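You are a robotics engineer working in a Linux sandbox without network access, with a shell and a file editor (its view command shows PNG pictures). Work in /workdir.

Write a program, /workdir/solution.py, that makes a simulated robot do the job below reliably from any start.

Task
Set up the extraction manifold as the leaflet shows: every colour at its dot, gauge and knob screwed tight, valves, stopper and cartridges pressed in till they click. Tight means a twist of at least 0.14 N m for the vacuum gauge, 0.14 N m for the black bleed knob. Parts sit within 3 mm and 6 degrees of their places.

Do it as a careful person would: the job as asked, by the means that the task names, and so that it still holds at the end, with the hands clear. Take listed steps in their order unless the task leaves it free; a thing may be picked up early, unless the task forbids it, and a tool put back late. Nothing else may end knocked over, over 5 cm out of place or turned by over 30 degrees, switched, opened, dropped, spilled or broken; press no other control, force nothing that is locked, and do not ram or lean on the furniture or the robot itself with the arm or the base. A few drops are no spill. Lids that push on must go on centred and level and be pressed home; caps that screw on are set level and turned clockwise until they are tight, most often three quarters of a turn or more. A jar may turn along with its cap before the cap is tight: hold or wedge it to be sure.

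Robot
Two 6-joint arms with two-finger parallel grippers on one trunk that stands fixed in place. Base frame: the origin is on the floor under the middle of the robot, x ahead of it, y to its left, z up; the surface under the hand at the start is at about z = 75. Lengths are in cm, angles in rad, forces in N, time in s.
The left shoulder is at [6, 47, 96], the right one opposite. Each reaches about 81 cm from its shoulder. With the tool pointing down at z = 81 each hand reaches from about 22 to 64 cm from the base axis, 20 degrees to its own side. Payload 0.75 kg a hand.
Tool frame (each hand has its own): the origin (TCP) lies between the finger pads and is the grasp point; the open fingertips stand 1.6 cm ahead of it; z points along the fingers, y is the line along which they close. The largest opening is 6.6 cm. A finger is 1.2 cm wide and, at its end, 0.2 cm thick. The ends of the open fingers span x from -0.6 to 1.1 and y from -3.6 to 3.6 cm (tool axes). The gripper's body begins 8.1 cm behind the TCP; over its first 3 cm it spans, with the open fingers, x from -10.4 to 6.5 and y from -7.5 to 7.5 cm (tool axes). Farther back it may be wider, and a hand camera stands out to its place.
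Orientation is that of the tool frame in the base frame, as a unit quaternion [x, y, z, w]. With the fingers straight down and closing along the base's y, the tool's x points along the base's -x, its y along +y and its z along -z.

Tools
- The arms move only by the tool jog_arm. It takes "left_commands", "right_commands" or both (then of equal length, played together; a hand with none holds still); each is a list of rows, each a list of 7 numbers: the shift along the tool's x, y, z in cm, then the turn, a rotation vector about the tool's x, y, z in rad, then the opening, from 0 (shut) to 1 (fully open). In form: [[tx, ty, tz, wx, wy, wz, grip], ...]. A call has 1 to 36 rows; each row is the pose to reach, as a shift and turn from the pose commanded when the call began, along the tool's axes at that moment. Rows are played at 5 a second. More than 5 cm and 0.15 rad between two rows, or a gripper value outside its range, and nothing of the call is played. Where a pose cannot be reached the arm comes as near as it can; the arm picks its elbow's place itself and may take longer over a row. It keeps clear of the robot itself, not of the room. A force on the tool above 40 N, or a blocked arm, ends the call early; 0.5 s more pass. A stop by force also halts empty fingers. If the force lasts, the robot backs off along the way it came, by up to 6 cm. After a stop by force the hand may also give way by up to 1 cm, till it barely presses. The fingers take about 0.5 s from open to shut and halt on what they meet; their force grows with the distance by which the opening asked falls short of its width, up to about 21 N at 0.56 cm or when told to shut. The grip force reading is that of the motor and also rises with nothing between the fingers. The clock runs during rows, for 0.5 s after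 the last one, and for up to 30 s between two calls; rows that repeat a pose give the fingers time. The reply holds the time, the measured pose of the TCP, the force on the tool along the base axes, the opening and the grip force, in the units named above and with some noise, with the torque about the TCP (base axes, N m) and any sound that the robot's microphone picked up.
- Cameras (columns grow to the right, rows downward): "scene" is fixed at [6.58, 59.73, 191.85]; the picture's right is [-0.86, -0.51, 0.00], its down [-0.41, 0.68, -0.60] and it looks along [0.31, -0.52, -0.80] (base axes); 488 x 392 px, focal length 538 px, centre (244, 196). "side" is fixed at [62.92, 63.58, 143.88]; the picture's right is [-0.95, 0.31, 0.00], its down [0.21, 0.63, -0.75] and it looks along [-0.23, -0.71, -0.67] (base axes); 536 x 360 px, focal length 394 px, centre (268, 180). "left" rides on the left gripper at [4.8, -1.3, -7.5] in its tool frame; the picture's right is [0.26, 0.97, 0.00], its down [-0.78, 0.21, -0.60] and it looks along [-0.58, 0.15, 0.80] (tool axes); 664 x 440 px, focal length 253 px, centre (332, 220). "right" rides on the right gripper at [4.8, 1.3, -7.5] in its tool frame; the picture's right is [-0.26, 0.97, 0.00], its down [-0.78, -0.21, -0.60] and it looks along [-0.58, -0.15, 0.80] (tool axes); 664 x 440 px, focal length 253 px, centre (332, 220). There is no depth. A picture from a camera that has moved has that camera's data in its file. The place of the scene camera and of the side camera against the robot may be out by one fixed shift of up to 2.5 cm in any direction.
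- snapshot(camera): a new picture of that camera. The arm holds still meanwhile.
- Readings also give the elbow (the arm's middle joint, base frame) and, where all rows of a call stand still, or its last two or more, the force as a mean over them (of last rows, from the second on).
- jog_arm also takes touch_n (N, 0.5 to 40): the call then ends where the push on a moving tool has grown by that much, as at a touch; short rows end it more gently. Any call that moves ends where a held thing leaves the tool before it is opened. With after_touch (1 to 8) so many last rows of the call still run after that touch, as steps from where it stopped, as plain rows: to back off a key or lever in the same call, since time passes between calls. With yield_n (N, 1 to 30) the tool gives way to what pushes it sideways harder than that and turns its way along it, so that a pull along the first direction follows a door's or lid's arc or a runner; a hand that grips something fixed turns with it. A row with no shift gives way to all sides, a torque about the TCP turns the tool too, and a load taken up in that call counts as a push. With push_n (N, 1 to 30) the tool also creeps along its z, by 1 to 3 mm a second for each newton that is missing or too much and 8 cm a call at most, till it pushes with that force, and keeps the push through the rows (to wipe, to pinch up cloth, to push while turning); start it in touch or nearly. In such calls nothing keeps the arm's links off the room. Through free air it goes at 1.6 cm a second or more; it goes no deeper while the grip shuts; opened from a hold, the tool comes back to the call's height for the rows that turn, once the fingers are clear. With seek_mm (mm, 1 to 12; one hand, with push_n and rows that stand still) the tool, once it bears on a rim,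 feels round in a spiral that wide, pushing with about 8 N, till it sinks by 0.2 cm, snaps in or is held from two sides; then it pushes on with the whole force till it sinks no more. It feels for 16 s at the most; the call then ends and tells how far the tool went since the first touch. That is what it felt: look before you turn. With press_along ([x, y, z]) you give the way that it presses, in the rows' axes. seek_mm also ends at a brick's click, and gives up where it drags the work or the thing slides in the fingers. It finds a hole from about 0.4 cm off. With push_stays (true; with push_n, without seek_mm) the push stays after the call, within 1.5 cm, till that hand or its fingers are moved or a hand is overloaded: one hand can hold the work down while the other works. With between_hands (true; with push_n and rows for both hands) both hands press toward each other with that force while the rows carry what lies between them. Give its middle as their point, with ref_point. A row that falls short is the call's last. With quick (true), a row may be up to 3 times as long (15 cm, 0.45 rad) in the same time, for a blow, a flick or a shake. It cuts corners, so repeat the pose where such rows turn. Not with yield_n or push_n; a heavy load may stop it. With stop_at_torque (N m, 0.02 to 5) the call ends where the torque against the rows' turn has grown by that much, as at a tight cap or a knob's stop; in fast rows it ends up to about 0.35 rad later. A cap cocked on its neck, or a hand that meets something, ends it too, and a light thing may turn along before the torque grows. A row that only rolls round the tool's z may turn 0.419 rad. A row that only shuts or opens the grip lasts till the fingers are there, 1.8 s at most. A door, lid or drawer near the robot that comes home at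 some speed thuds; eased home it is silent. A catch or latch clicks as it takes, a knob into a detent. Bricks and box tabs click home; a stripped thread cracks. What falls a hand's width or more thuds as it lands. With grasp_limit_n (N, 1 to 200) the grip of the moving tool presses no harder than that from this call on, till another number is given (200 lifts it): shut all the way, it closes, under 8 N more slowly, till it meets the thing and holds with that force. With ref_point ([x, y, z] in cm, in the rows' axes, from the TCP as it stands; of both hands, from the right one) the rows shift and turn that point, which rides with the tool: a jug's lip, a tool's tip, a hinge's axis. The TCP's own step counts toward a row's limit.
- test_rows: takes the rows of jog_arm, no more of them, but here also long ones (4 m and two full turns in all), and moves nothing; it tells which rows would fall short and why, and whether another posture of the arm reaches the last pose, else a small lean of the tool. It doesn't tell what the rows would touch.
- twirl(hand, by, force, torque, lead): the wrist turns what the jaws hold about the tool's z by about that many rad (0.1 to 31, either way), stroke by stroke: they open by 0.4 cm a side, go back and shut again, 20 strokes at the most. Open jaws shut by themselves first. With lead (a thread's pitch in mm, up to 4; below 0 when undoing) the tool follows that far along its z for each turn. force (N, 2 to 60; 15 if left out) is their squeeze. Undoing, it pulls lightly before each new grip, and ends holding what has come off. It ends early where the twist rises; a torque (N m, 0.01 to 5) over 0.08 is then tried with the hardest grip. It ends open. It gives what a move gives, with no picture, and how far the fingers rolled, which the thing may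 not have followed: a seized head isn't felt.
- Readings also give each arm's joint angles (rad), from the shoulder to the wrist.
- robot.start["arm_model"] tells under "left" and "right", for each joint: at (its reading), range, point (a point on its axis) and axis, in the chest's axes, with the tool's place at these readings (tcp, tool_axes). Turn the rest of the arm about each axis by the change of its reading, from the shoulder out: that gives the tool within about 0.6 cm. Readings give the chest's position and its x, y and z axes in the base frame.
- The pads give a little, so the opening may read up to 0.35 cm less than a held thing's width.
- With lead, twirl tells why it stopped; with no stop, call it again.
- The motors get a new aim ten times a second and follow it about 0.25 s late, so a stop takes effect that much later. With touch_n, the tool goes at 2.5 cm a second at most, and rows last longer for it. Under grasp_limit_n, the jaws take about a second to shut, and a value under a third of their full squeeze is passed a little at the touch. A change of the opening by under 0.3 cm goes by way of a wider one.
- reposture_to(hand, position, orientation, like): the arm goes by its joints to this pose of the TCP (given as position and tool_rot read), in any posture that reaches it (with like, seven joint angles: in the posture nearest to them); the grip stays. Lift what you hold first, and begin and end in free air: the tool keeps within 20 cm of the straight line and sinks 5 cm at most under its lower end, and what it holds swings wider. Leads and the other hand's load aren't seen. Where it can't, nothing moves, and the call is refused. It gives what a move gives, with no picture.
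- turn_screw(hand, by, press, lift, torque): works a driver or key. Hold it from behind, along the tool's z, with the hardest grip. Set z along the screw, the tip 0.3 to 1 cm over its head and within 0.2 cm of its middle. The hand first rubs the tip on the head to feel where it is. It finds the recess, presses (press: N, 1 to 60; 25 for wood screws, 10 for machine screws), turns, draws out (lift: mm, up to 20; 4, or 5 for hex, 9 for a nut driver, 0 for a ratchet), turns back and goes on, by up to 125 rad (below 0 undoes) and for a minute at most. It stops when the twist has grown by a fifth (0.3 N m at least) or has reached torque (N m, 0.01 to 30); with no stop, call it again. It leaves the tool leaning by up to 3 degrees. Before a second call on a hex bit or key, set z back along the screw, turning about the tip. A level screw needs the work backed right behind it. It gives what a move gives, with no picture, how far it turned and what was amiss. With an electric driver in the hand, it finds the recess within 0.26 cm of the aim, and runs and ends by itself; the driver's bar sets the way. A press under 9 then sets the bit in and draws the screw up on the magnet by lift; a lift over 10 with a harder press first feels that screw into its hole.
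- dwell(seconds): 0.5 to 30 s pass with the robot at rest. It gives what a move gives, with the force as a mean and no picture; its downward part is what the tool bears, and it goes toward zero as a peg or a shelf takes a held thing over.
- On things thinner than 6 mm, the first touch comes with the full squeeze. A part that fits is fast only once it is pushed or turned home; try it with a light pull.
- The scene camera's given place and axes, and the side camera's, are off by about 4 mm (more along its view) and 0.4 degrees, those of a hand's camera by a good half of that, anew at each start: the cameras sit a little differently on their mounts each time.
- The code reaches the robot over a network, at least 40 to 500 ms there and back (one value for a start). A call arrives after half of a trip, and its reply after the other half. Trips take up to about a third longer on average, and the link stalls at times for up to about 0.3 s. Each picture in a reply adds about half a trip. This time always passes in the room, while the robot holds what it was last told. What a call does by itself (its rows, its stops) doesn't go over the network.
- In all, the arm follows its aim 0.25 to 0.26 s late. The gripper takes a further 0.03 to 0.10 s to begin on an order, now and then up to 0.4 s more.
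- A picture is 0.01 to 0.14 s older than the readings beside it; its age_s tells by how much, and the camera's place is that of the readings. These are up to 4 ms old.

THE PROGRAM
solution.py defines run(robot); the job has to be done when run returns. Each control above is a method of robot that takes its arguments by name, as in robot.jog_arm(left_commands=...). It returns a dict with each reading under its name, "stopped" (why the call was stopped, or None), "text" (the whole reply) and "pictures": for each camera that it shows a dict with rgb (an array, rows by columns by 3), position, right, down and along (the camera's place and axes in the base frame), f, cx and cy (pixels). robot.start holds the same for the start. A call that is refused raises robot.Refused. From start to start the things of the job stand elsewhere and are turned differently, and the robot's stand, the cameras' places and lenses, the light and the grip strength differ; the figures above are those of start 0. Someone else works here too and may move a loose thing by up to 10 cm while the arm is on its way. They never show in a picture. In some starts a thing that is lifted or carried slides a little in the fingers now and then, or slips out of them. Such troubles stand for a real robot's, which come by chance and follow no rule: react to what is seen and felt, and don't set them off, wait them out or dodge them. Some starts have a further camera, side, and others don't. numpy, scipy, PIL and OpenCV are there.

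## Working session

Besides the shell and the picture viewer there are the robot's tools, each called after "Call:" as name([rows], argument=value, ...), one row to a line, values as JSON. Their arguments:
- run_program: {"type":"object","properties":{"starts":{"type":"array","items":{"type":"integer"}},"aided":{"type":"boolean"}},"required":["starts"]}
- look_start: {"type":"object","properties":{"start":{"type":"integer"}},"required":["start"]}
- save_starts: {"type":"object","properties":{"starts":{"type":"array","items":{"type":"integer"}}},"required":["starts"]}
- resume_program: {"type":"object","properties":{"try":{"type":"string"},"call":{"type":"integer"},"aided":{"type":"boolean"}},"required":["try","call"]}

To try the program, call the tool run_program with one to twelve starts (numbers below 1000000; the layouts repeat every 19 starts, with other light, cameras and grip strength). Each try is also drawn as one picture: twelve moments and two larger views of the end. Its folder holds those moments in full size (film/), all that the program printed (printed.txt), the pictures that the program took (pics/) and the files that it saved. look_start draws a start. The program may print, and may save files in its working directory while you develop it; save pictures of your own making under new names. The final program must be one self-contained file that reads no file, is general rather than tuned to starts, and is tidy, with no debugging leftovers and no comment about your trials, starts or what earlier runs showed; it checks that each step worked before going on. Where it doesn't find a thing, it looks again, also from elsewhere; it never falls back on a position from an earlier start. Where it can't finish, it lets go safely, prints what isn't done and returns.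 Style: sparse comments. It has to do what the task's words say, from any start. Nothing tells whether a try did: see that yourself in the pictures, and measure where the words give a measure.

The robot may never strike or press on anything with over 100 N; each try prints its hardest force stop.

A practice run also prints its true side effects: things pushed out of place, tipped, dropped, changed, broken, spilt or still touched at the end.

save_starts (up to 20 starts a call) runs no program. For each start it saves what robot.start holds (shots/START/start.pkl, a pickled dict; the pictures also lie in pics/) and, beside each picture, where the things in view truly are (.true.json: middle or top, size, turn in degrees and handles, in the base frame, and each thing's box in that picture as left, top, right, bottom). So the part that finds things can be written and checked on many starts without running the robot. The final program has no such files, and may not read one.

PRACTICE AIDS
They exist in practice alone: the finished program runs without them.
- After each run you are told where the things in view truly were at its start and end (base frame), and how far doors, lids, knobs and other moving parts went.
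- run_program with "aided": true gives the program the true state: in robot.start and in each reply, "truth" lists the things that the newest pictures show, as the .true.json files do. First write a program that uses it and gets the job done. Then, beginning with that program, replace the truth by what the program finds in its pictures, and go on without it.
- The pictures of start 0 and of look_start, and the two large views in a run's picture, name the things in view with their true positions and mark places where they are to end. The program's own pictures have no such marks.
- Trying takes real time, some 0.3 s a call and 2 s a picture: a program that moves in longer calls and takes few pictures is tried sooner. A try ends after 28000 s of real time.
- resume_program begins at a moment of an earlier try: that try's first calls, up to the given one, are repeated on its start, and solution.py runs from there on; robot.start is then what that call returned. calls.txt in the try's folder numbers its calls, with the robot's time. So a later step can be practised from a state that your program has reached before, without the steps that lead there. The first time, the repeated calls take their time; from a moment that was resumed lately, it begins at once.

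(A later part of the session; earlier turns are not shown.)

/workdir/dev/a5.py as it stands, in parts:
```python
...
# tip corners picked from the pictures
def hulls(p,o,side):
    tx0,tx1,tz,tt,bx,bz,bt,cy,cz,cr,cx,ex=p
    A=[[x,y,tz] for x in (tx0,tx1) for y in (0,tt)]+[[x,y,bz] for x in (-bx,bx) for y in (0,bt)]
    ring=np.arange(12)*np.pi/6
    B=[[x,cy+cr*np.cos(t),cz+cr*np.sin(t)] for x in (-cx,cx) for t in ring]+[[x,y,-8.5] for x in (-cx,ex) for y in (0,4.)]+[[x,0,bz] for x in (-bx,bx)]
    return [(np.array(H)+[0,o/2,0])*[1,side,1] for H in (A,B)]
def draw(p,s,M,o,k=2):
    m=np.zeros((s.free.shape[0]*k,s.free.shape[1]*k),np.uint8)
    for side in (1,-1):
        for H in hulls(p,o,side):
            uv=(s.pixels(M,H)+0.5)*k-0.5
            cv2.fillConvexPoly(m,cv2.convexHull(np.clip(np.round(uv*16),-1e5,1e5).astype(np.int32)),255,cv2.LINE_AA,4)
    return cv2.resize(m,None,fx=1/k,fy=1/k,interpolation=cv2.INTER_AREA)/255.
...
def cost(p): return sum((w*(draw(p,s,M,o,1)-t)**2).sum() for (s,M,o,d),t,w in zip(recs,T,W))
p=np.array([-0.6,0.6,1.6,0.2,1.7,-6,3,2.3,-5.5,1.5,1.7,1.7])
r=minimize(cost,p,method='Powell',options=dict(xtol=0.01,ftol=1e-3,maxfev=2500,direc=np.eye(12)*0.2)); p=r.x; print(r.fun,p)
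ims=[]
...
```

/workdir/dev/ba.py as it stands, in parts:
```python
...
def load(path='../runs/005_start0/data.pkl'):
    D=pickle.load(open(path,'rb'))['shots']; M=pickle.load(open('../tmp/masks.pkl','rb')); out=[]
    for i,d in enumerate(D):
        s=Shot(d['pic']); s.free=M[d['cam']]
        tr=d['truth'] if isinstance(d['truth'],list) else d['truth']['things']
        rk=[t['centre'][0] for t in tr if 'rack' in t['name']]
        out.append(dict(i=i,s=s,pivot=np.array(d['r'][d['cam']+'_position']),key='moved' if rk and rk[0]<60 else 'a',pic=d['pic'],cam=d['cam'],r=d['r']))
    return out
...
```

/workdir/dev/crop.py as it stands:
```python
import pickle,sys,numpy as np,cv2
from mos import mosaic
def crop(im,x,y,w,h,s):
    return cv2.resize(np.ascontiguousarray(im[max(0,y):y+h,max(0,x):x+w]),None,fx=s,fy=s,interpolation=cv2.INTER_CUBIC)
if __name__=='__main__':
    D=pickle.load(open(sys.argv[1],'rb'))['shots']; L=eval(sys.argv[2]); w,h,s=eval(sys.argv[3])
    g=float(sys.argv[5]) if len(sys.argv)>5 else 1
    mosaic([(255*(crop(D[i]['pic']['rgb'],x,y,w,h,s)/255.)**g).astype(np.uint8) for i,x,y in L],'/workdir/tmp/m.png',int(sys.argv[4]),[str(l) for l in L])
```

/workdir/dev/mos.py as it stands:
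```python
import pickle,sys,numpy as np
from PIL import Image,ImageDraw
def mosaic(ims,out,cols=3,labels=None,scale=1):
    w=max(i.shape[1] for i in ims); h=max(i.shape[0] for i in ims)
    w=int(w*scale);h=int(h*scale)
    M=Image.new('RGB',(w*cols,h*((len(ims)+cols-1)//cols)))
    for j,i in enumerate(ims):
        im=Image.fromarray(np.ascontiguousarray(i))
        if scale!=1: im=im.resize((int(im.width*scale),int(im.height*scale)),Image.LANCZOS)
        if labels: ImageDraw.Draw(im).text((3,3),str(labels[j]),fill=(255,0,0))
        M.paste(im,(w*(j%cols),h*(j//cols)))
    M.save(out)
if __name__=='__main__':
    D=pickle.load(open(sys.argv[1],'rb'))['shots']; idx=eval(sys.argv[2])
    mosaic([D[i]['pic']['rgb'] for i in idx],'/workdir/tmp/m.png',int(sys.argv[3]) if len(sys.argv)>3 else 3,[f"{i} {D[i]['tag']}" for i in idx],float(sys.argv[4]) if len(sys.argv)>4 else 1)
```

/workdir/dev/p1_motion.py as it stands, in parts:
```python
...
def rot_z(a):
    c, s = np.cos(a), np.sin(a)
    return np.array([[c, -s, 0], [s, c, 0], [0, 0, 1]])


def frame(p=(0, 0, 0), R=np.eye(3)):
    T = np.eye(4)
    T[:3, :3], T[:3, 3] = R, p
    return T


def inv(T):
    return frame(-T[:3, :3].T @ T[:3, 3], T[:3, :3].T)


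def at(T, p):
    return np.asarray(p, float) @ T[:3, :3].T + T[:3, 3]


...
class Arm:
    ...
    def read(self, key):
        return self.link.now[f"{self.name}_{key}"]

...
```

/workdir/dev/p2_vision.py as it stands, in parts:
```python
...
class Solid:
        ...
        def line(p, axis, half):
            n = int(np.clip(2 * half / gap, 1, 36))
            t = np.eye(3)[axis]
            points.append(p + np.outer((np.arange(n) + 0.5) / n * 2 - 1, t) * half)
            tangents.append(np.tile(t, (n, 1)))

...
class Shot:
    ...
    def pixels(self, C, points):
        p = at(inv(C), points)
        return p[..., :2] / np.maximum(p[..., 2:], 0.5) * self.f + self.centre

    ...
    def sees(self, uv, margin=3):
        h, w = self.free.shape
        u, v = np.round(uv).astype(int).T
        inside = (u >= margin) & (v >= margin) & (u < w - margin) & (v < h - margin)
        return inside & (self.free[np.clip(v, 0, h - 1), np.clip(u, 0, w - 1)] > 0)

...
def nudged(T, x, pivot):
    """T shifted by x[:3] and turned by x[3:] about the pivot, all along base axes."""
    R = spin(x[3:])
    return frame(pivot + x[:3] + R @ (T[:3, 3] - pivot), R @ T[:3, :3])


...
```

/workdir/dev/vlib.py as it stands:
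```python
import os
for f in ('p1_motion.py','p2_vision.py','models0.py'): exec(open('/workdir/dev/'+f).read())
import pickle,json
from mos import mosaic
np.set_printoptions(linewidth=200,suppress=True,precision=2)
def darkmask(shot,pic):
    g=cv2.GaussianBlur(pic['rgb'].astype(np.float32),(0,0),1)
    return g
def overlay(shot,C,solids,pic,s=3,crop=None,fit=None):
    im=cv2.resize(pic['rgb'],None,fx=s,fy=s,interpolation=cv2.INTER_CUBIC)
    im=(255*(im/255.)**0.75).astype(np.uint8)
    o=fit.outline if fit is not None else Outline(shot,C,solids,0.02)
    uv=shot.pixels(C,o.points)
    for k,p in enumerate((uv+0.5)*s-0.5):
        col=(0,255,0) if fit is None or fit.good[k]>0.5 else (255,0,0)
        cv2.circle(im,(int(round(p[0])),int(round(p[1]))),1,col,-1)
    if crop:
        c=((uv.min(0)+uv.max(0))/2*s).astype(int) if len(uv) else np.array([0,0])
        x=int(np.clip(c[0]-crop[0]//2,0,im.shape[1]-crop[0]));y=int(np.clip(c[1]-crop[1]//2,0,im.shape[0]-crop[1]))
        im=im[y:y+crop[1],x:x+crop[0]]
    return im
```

```bash
cd /workdir/dev; python3 - <<'EOF'
s=open('a5.py').read()
a=s.index('def hulls'); b=s.index('def draw')
s=s[:a]+'''def hulls(p,o,side):
    tt,ax,bx,bt,cx,cz,cr,ct,yi,ex,et=p
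    y0=lambda z:0.03+yi*(1.8-z)
    A=[[x,y,1.8] for x in (-0.2,0.78) for y in (0.03,tt)]+[[x,y,-6] for x in (ax,bx) for y in (y0(-6),bt)]
    ring=np.arange(12)*np.pi/6
    B=[[cx+cr*np.cos(t),y,cz+cr*np.sin(t)] for t in ring for y in (y0(cz+cr*np.sin(t)),ct)]+[[ax,y,-6] for y in (y0(-6),bt)]
    C=[[x,y,z] for x in (ax,ex) for y in (y0(-6),et) for z in (-6,-7.5)]
    return [(np.array(H)+[0,o/2,0])*[1,side,1] for H in (A,B,C)]
'''+s[b:]
s=s.replace("p=np.array([-0.6,0.6,1.6,0.2,1.7,-6,3,2.3,-5.5,1.5,1.7,1.7])","p=np.array([0.2,-2.6,1.8,3,1.3,-4.3,1.2,3,0.1,1.5,3.5])").replace('np.eye(12)*0.2','np.diag([.05,.2,.2,.2,.2,.2,.2,.2,.01,.2,.2])')
s=s.replace("r=minimize(cost,p,method='Powell'","r=least_squares(lambda p:np.concatenate([(np.sqrt(w)*cv2.GaussianBlur(draw(p,s,M,o,1)-t,(0,0),2))[::3,::3].ravel() for (s,M,o,d),t,w in zip(recs,T,W)]),p,diff_step=0.03,x_scale=np.abs(p)); print(cost(r.x)); p=r.x; print(p)\n#")
open('a5.py','w').write(s)
EOF
python3 a5.py
```

```text
70033.62808150711
[ 0.04 -3.08  2.17  2.82  1.79 -5.08  0.96  2.66  0.12  1.36  3.46]
```

View /workdir/tmp/m.png

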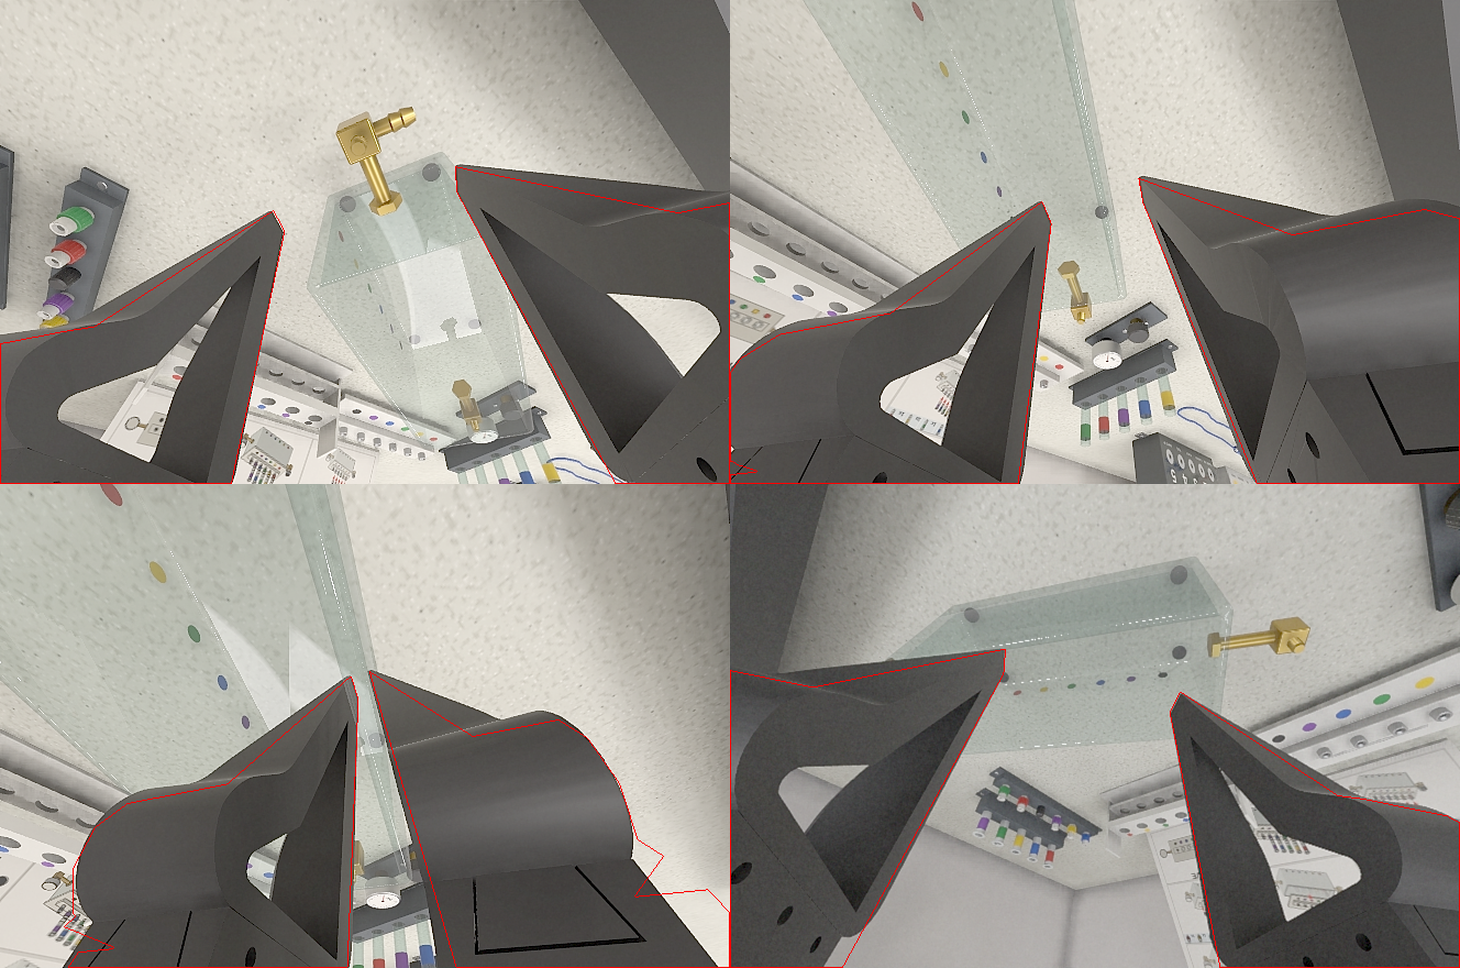

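```bash
cd /workdir/dev; cat > lay.py <<'EOF'
from vlib import *
import glob
def truth(k):
    T={}
    for f in glob.glob(f'/workdir/shots/{k}/pics/*.true.json'):
        for t in json.load(open(f))['things']: T[t['name']]=t
    return T
def layout(k):
    T=truth(k); o={}
    for n,m in (('chamber','glass vacuum chamber'),('rack','white tube rack'),('lid','manifold lid')):
        if m in T: o[n]=np.r_[T[m]['centre'][:2],np.radians(T[m]['yaw'])]
    o['off']=[t['centre'][1] for n,t in T.items() if 'collection' in n][0]-28.5
    return o
if __name__=='__main__':
    ims=[]
    for k in range(19):
        o=layout(k); im=np.full((440,340,3),255,np.uint8)
        px=lambda p:(int(4*p[0]),int(220-4*p[1]))
        def rect(p,a,b,c):
            q=[px(at(frame([p[0],p[1],0],rot_z(p[2])),[i*a,j*b,0])) for i,j in ((1,1),(1,-1),(-1,-1),(-1,1))]
            cv2.polylines(im,[np.array(q)],True,c,1)
        for y in (47,-47): cv2.circle(im,px((6,y)),57*4,(200,200,255),1)
        cv2.line(im,px((17,60)),px((17,-60)),(0,0,0))
        f=o['off']
        for p,a,b in (((57,28.5+f,0),10.5,1.6),((57.5,-33+f,0),12.4,1.6),((57.5,-40.5+f,0),10.5,1.6),((49.5,20.5+f,0),6,2),((82,-2.7+f,0),8,21)): rect(p,a,b,(0,0,0))
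        for n,a,b,c in (('chamber',11.3,4.9,(0,150,0)),('rack',10.5,4.1,(255,0,0)),('lid',11.6,5.2,(0,0,255))):
            if n in o:
                rect(o[n],a,b,c); cv2.circle(im,px(at(frame([*o[n][:2],0],rot_z(o[n][2])),[-8,0,0])),3,(255,0,0),-1)
        rect(o['chamber'],17,0.8,(180,130,0))
        ims.append(im)
    mosaic(ims,'../tmp/m.png',7,list(range(19)),0.8)
EOF
python3 lay.py
```

```text
(no output)
```

View /workdir/tmp/m.png

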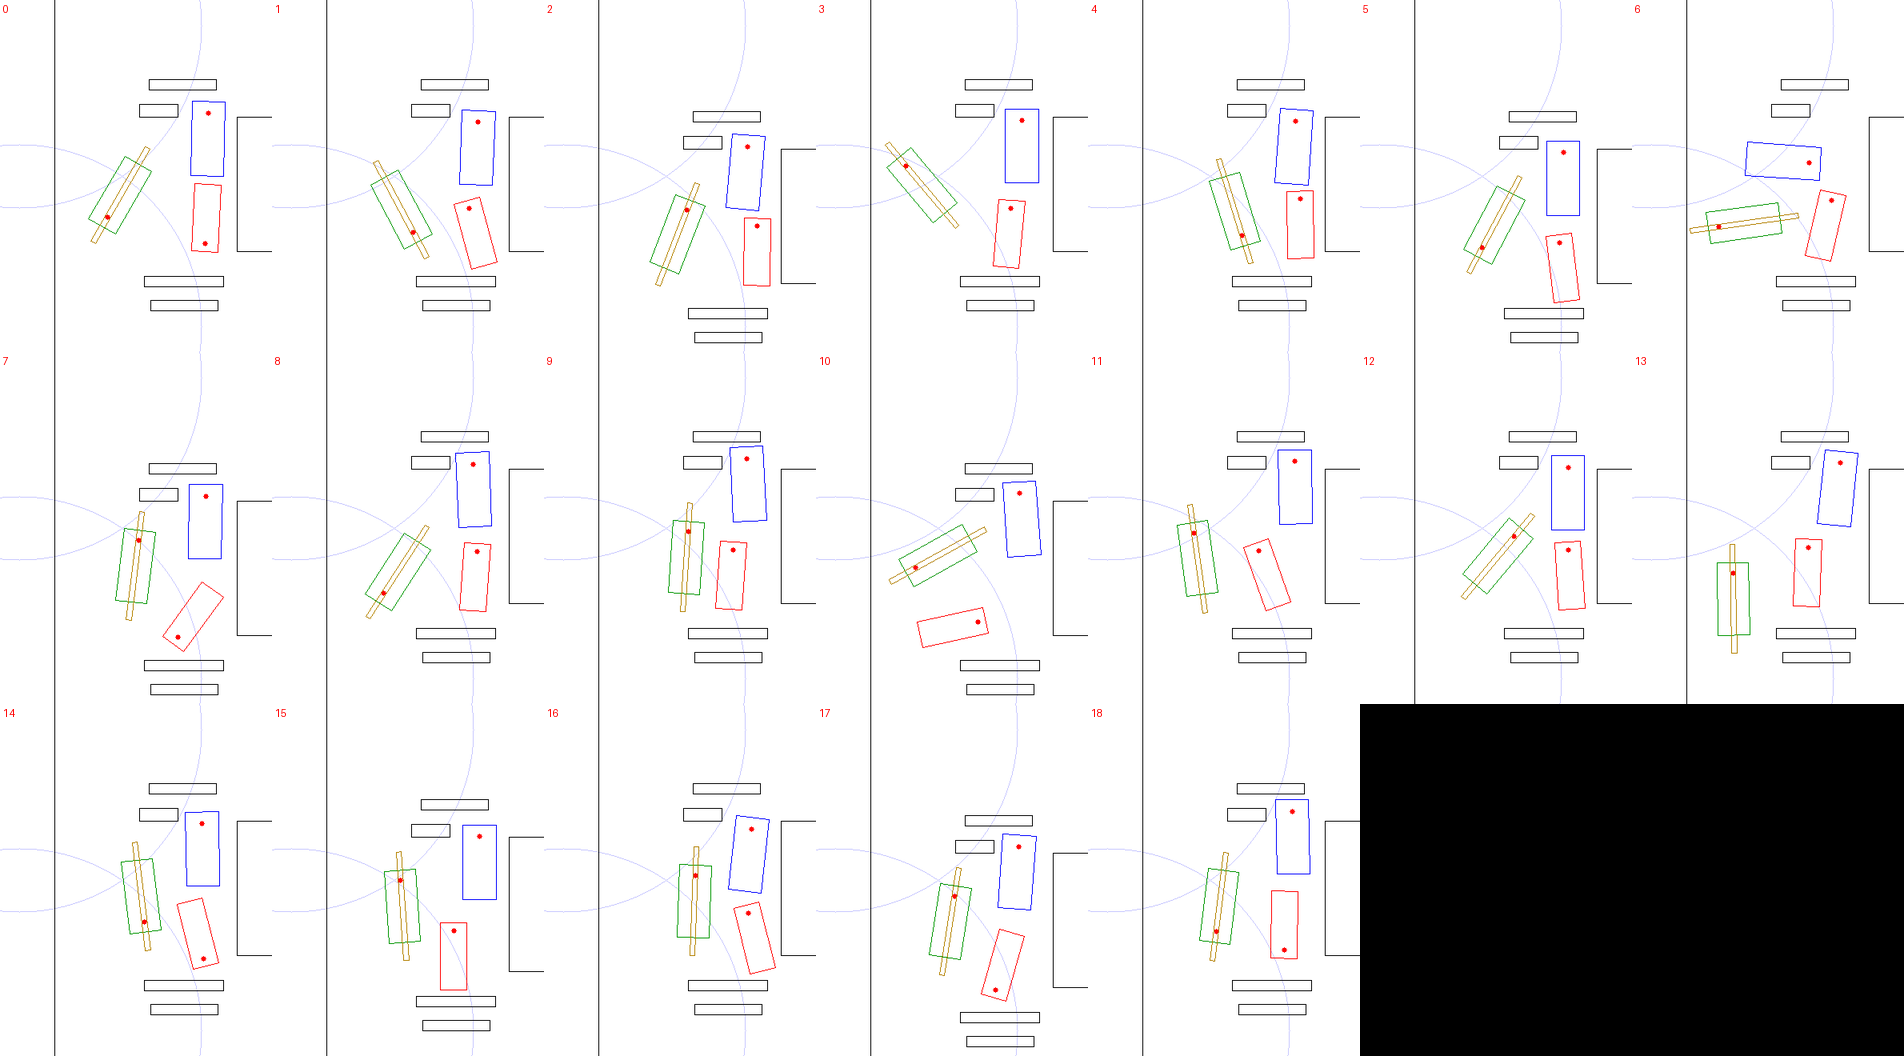

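```bash
cd /workdir/dev; python3 - <<'EOF'
from ba import *
from crop import crop
Pb,X=pickle.load(open('../tmp/ba.pkl','rb'))
print({k:round(float(v),2) for k,v in Pb.items()})
S=load(); ims=[];lab=[]
for tgt,n in (([50,20.3,76.5],6),([57,28.5,81],2),([57.5,-33,77],2),([57.5,-40.5,80],2)):
    c=[]
    for d,x in zip(S,X):
        C=nudged(d['s'].T,x,d['pivot']); uv=d['s'].pixels(C,np.array([tgt]))
        if d['s'].sees(uv,25)[0] and at(inv(C),tgt)[2]>3: c.append((at(inv(C),tgt)[2],d['i'],uv[0]))
    for z,i,uv in sorted(c,key=lambda t:t[0])[:n]:
        im=cv2.copyMakeBorder(S[i]['pic']['rgb'],100,100,100,100,0)
        ims.append((255*(crop(im,int(uv[0])+100-75,int(uv[1])+100-55,150,110,3)/255.)**0.6).astype(np.uint8)); lab.append(i)
mosaic(ims,'../tmp/m.png',4,lab)
EOF
```

```text
{'pitch': 3.2, 'l_x': 11.59, 'l_y': 5.22, 'l_z0': -0.26, 'l_z1': 1.47, 'l_bx': 9.93, 'l_by': 1.45, 'l_bz': 2.67, 'l_pr': 0.61, 'l_pz': 3.47, 'l_hr': 0.42, 'l_hz': 3.3, 'l_dy': -3.19, 'l_dr': 0.68, 'r_x': 10.49, 'r_y': 4.07, 'r_z': 0.34, 'r_tx': 10.24, 'r_ty': 1.87, 'r_tz': 6.56, 'r_th': 0.4, 'r_hr': 0.87, 'r_dy': -1.45, 'r_dr': 0.43, 'r_ez': 8.56, 'r_ex': 9.87, 'r_mz': 2.3, 'r_hy': -0.02, 'v_r': 0.81, 'v_z0': 2.02, 'v_z1': 3.16, 'v_nr': 0.58, 'v_top': 3.95, 'v_hr': 0.21, 'v_hz': 3.85, 'vh_y': 1.6, 'vh_z': 1.55, 'vh_x': 11.2, 'vh_fx': 12.38, 'vh_fz': 0.31, 's_r': 0.7, 's_z0': 1.61, 's_z1': 3.11, 'c_r': 0.79, 'c_z0': 4.32, 'c_z1': 6.3, 'c_fr': 1.05, 'c_top': 7.08, 'c_ft': 0.08, 'c_hr': 0.62, 'ch_y': 1.59, 'ch_z': 3.11, 'ch_x': 9.28, 'ch_fx': 10.48, 't_r': 0.81, 't_z0': 6.56, 't_z1': 8.35, 't_top': 9.2, 'th_y': 1.59, 'th_z': 3.32, 'th_x': 9.28, 'th_fx': 10.48, 'g_r': 2.1, 'g_z0': 1.92, 'g_z1': 3.78, 'g_dr': 1.93, 'k_r': 1.4, 'k_z0': 1.71, 'k_z1': 2.89, 'gs_x0': -9.51, 'gs_x1': 2.47, 'gs_y':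 1.98, 'gs_z': 0.5, 'k_x': -5.87, 'k_y': -0.47, 'gs_yc': -0.01, 'b_x': 11.27, 'b_y': 4.89, 'b_z0': 0.49, 'b_z1': 10.88, 'f_x': 9.8, 'f_y': 3.6, 'f_r': 0.68, 'f_z': 0.32, 'p_g': 16.5, 'p_k': 15.7, 'p_h': 0.86, 'p_z': 6.13, 'p_hz': 0.97, 's_rr': 0.39, 's_top': 8.04, 'p_r': 0.49, 'd_z': 1.85, 'd_r': 0.46, 'barb': 2.98, 'c_off': 0.5, 'lx': 0.0, 'ly': -0.04, 'la': 0.49, 'rx': -0.02, 'ry': 0.04, 'ra': -0.27, 'rx2': -0.04, 'ry2': 0.03, 'cx': 0.0, 'cy': 0.02, 'ca': -0.45, 'gx': 53.02, 'gy': 20.51}
```

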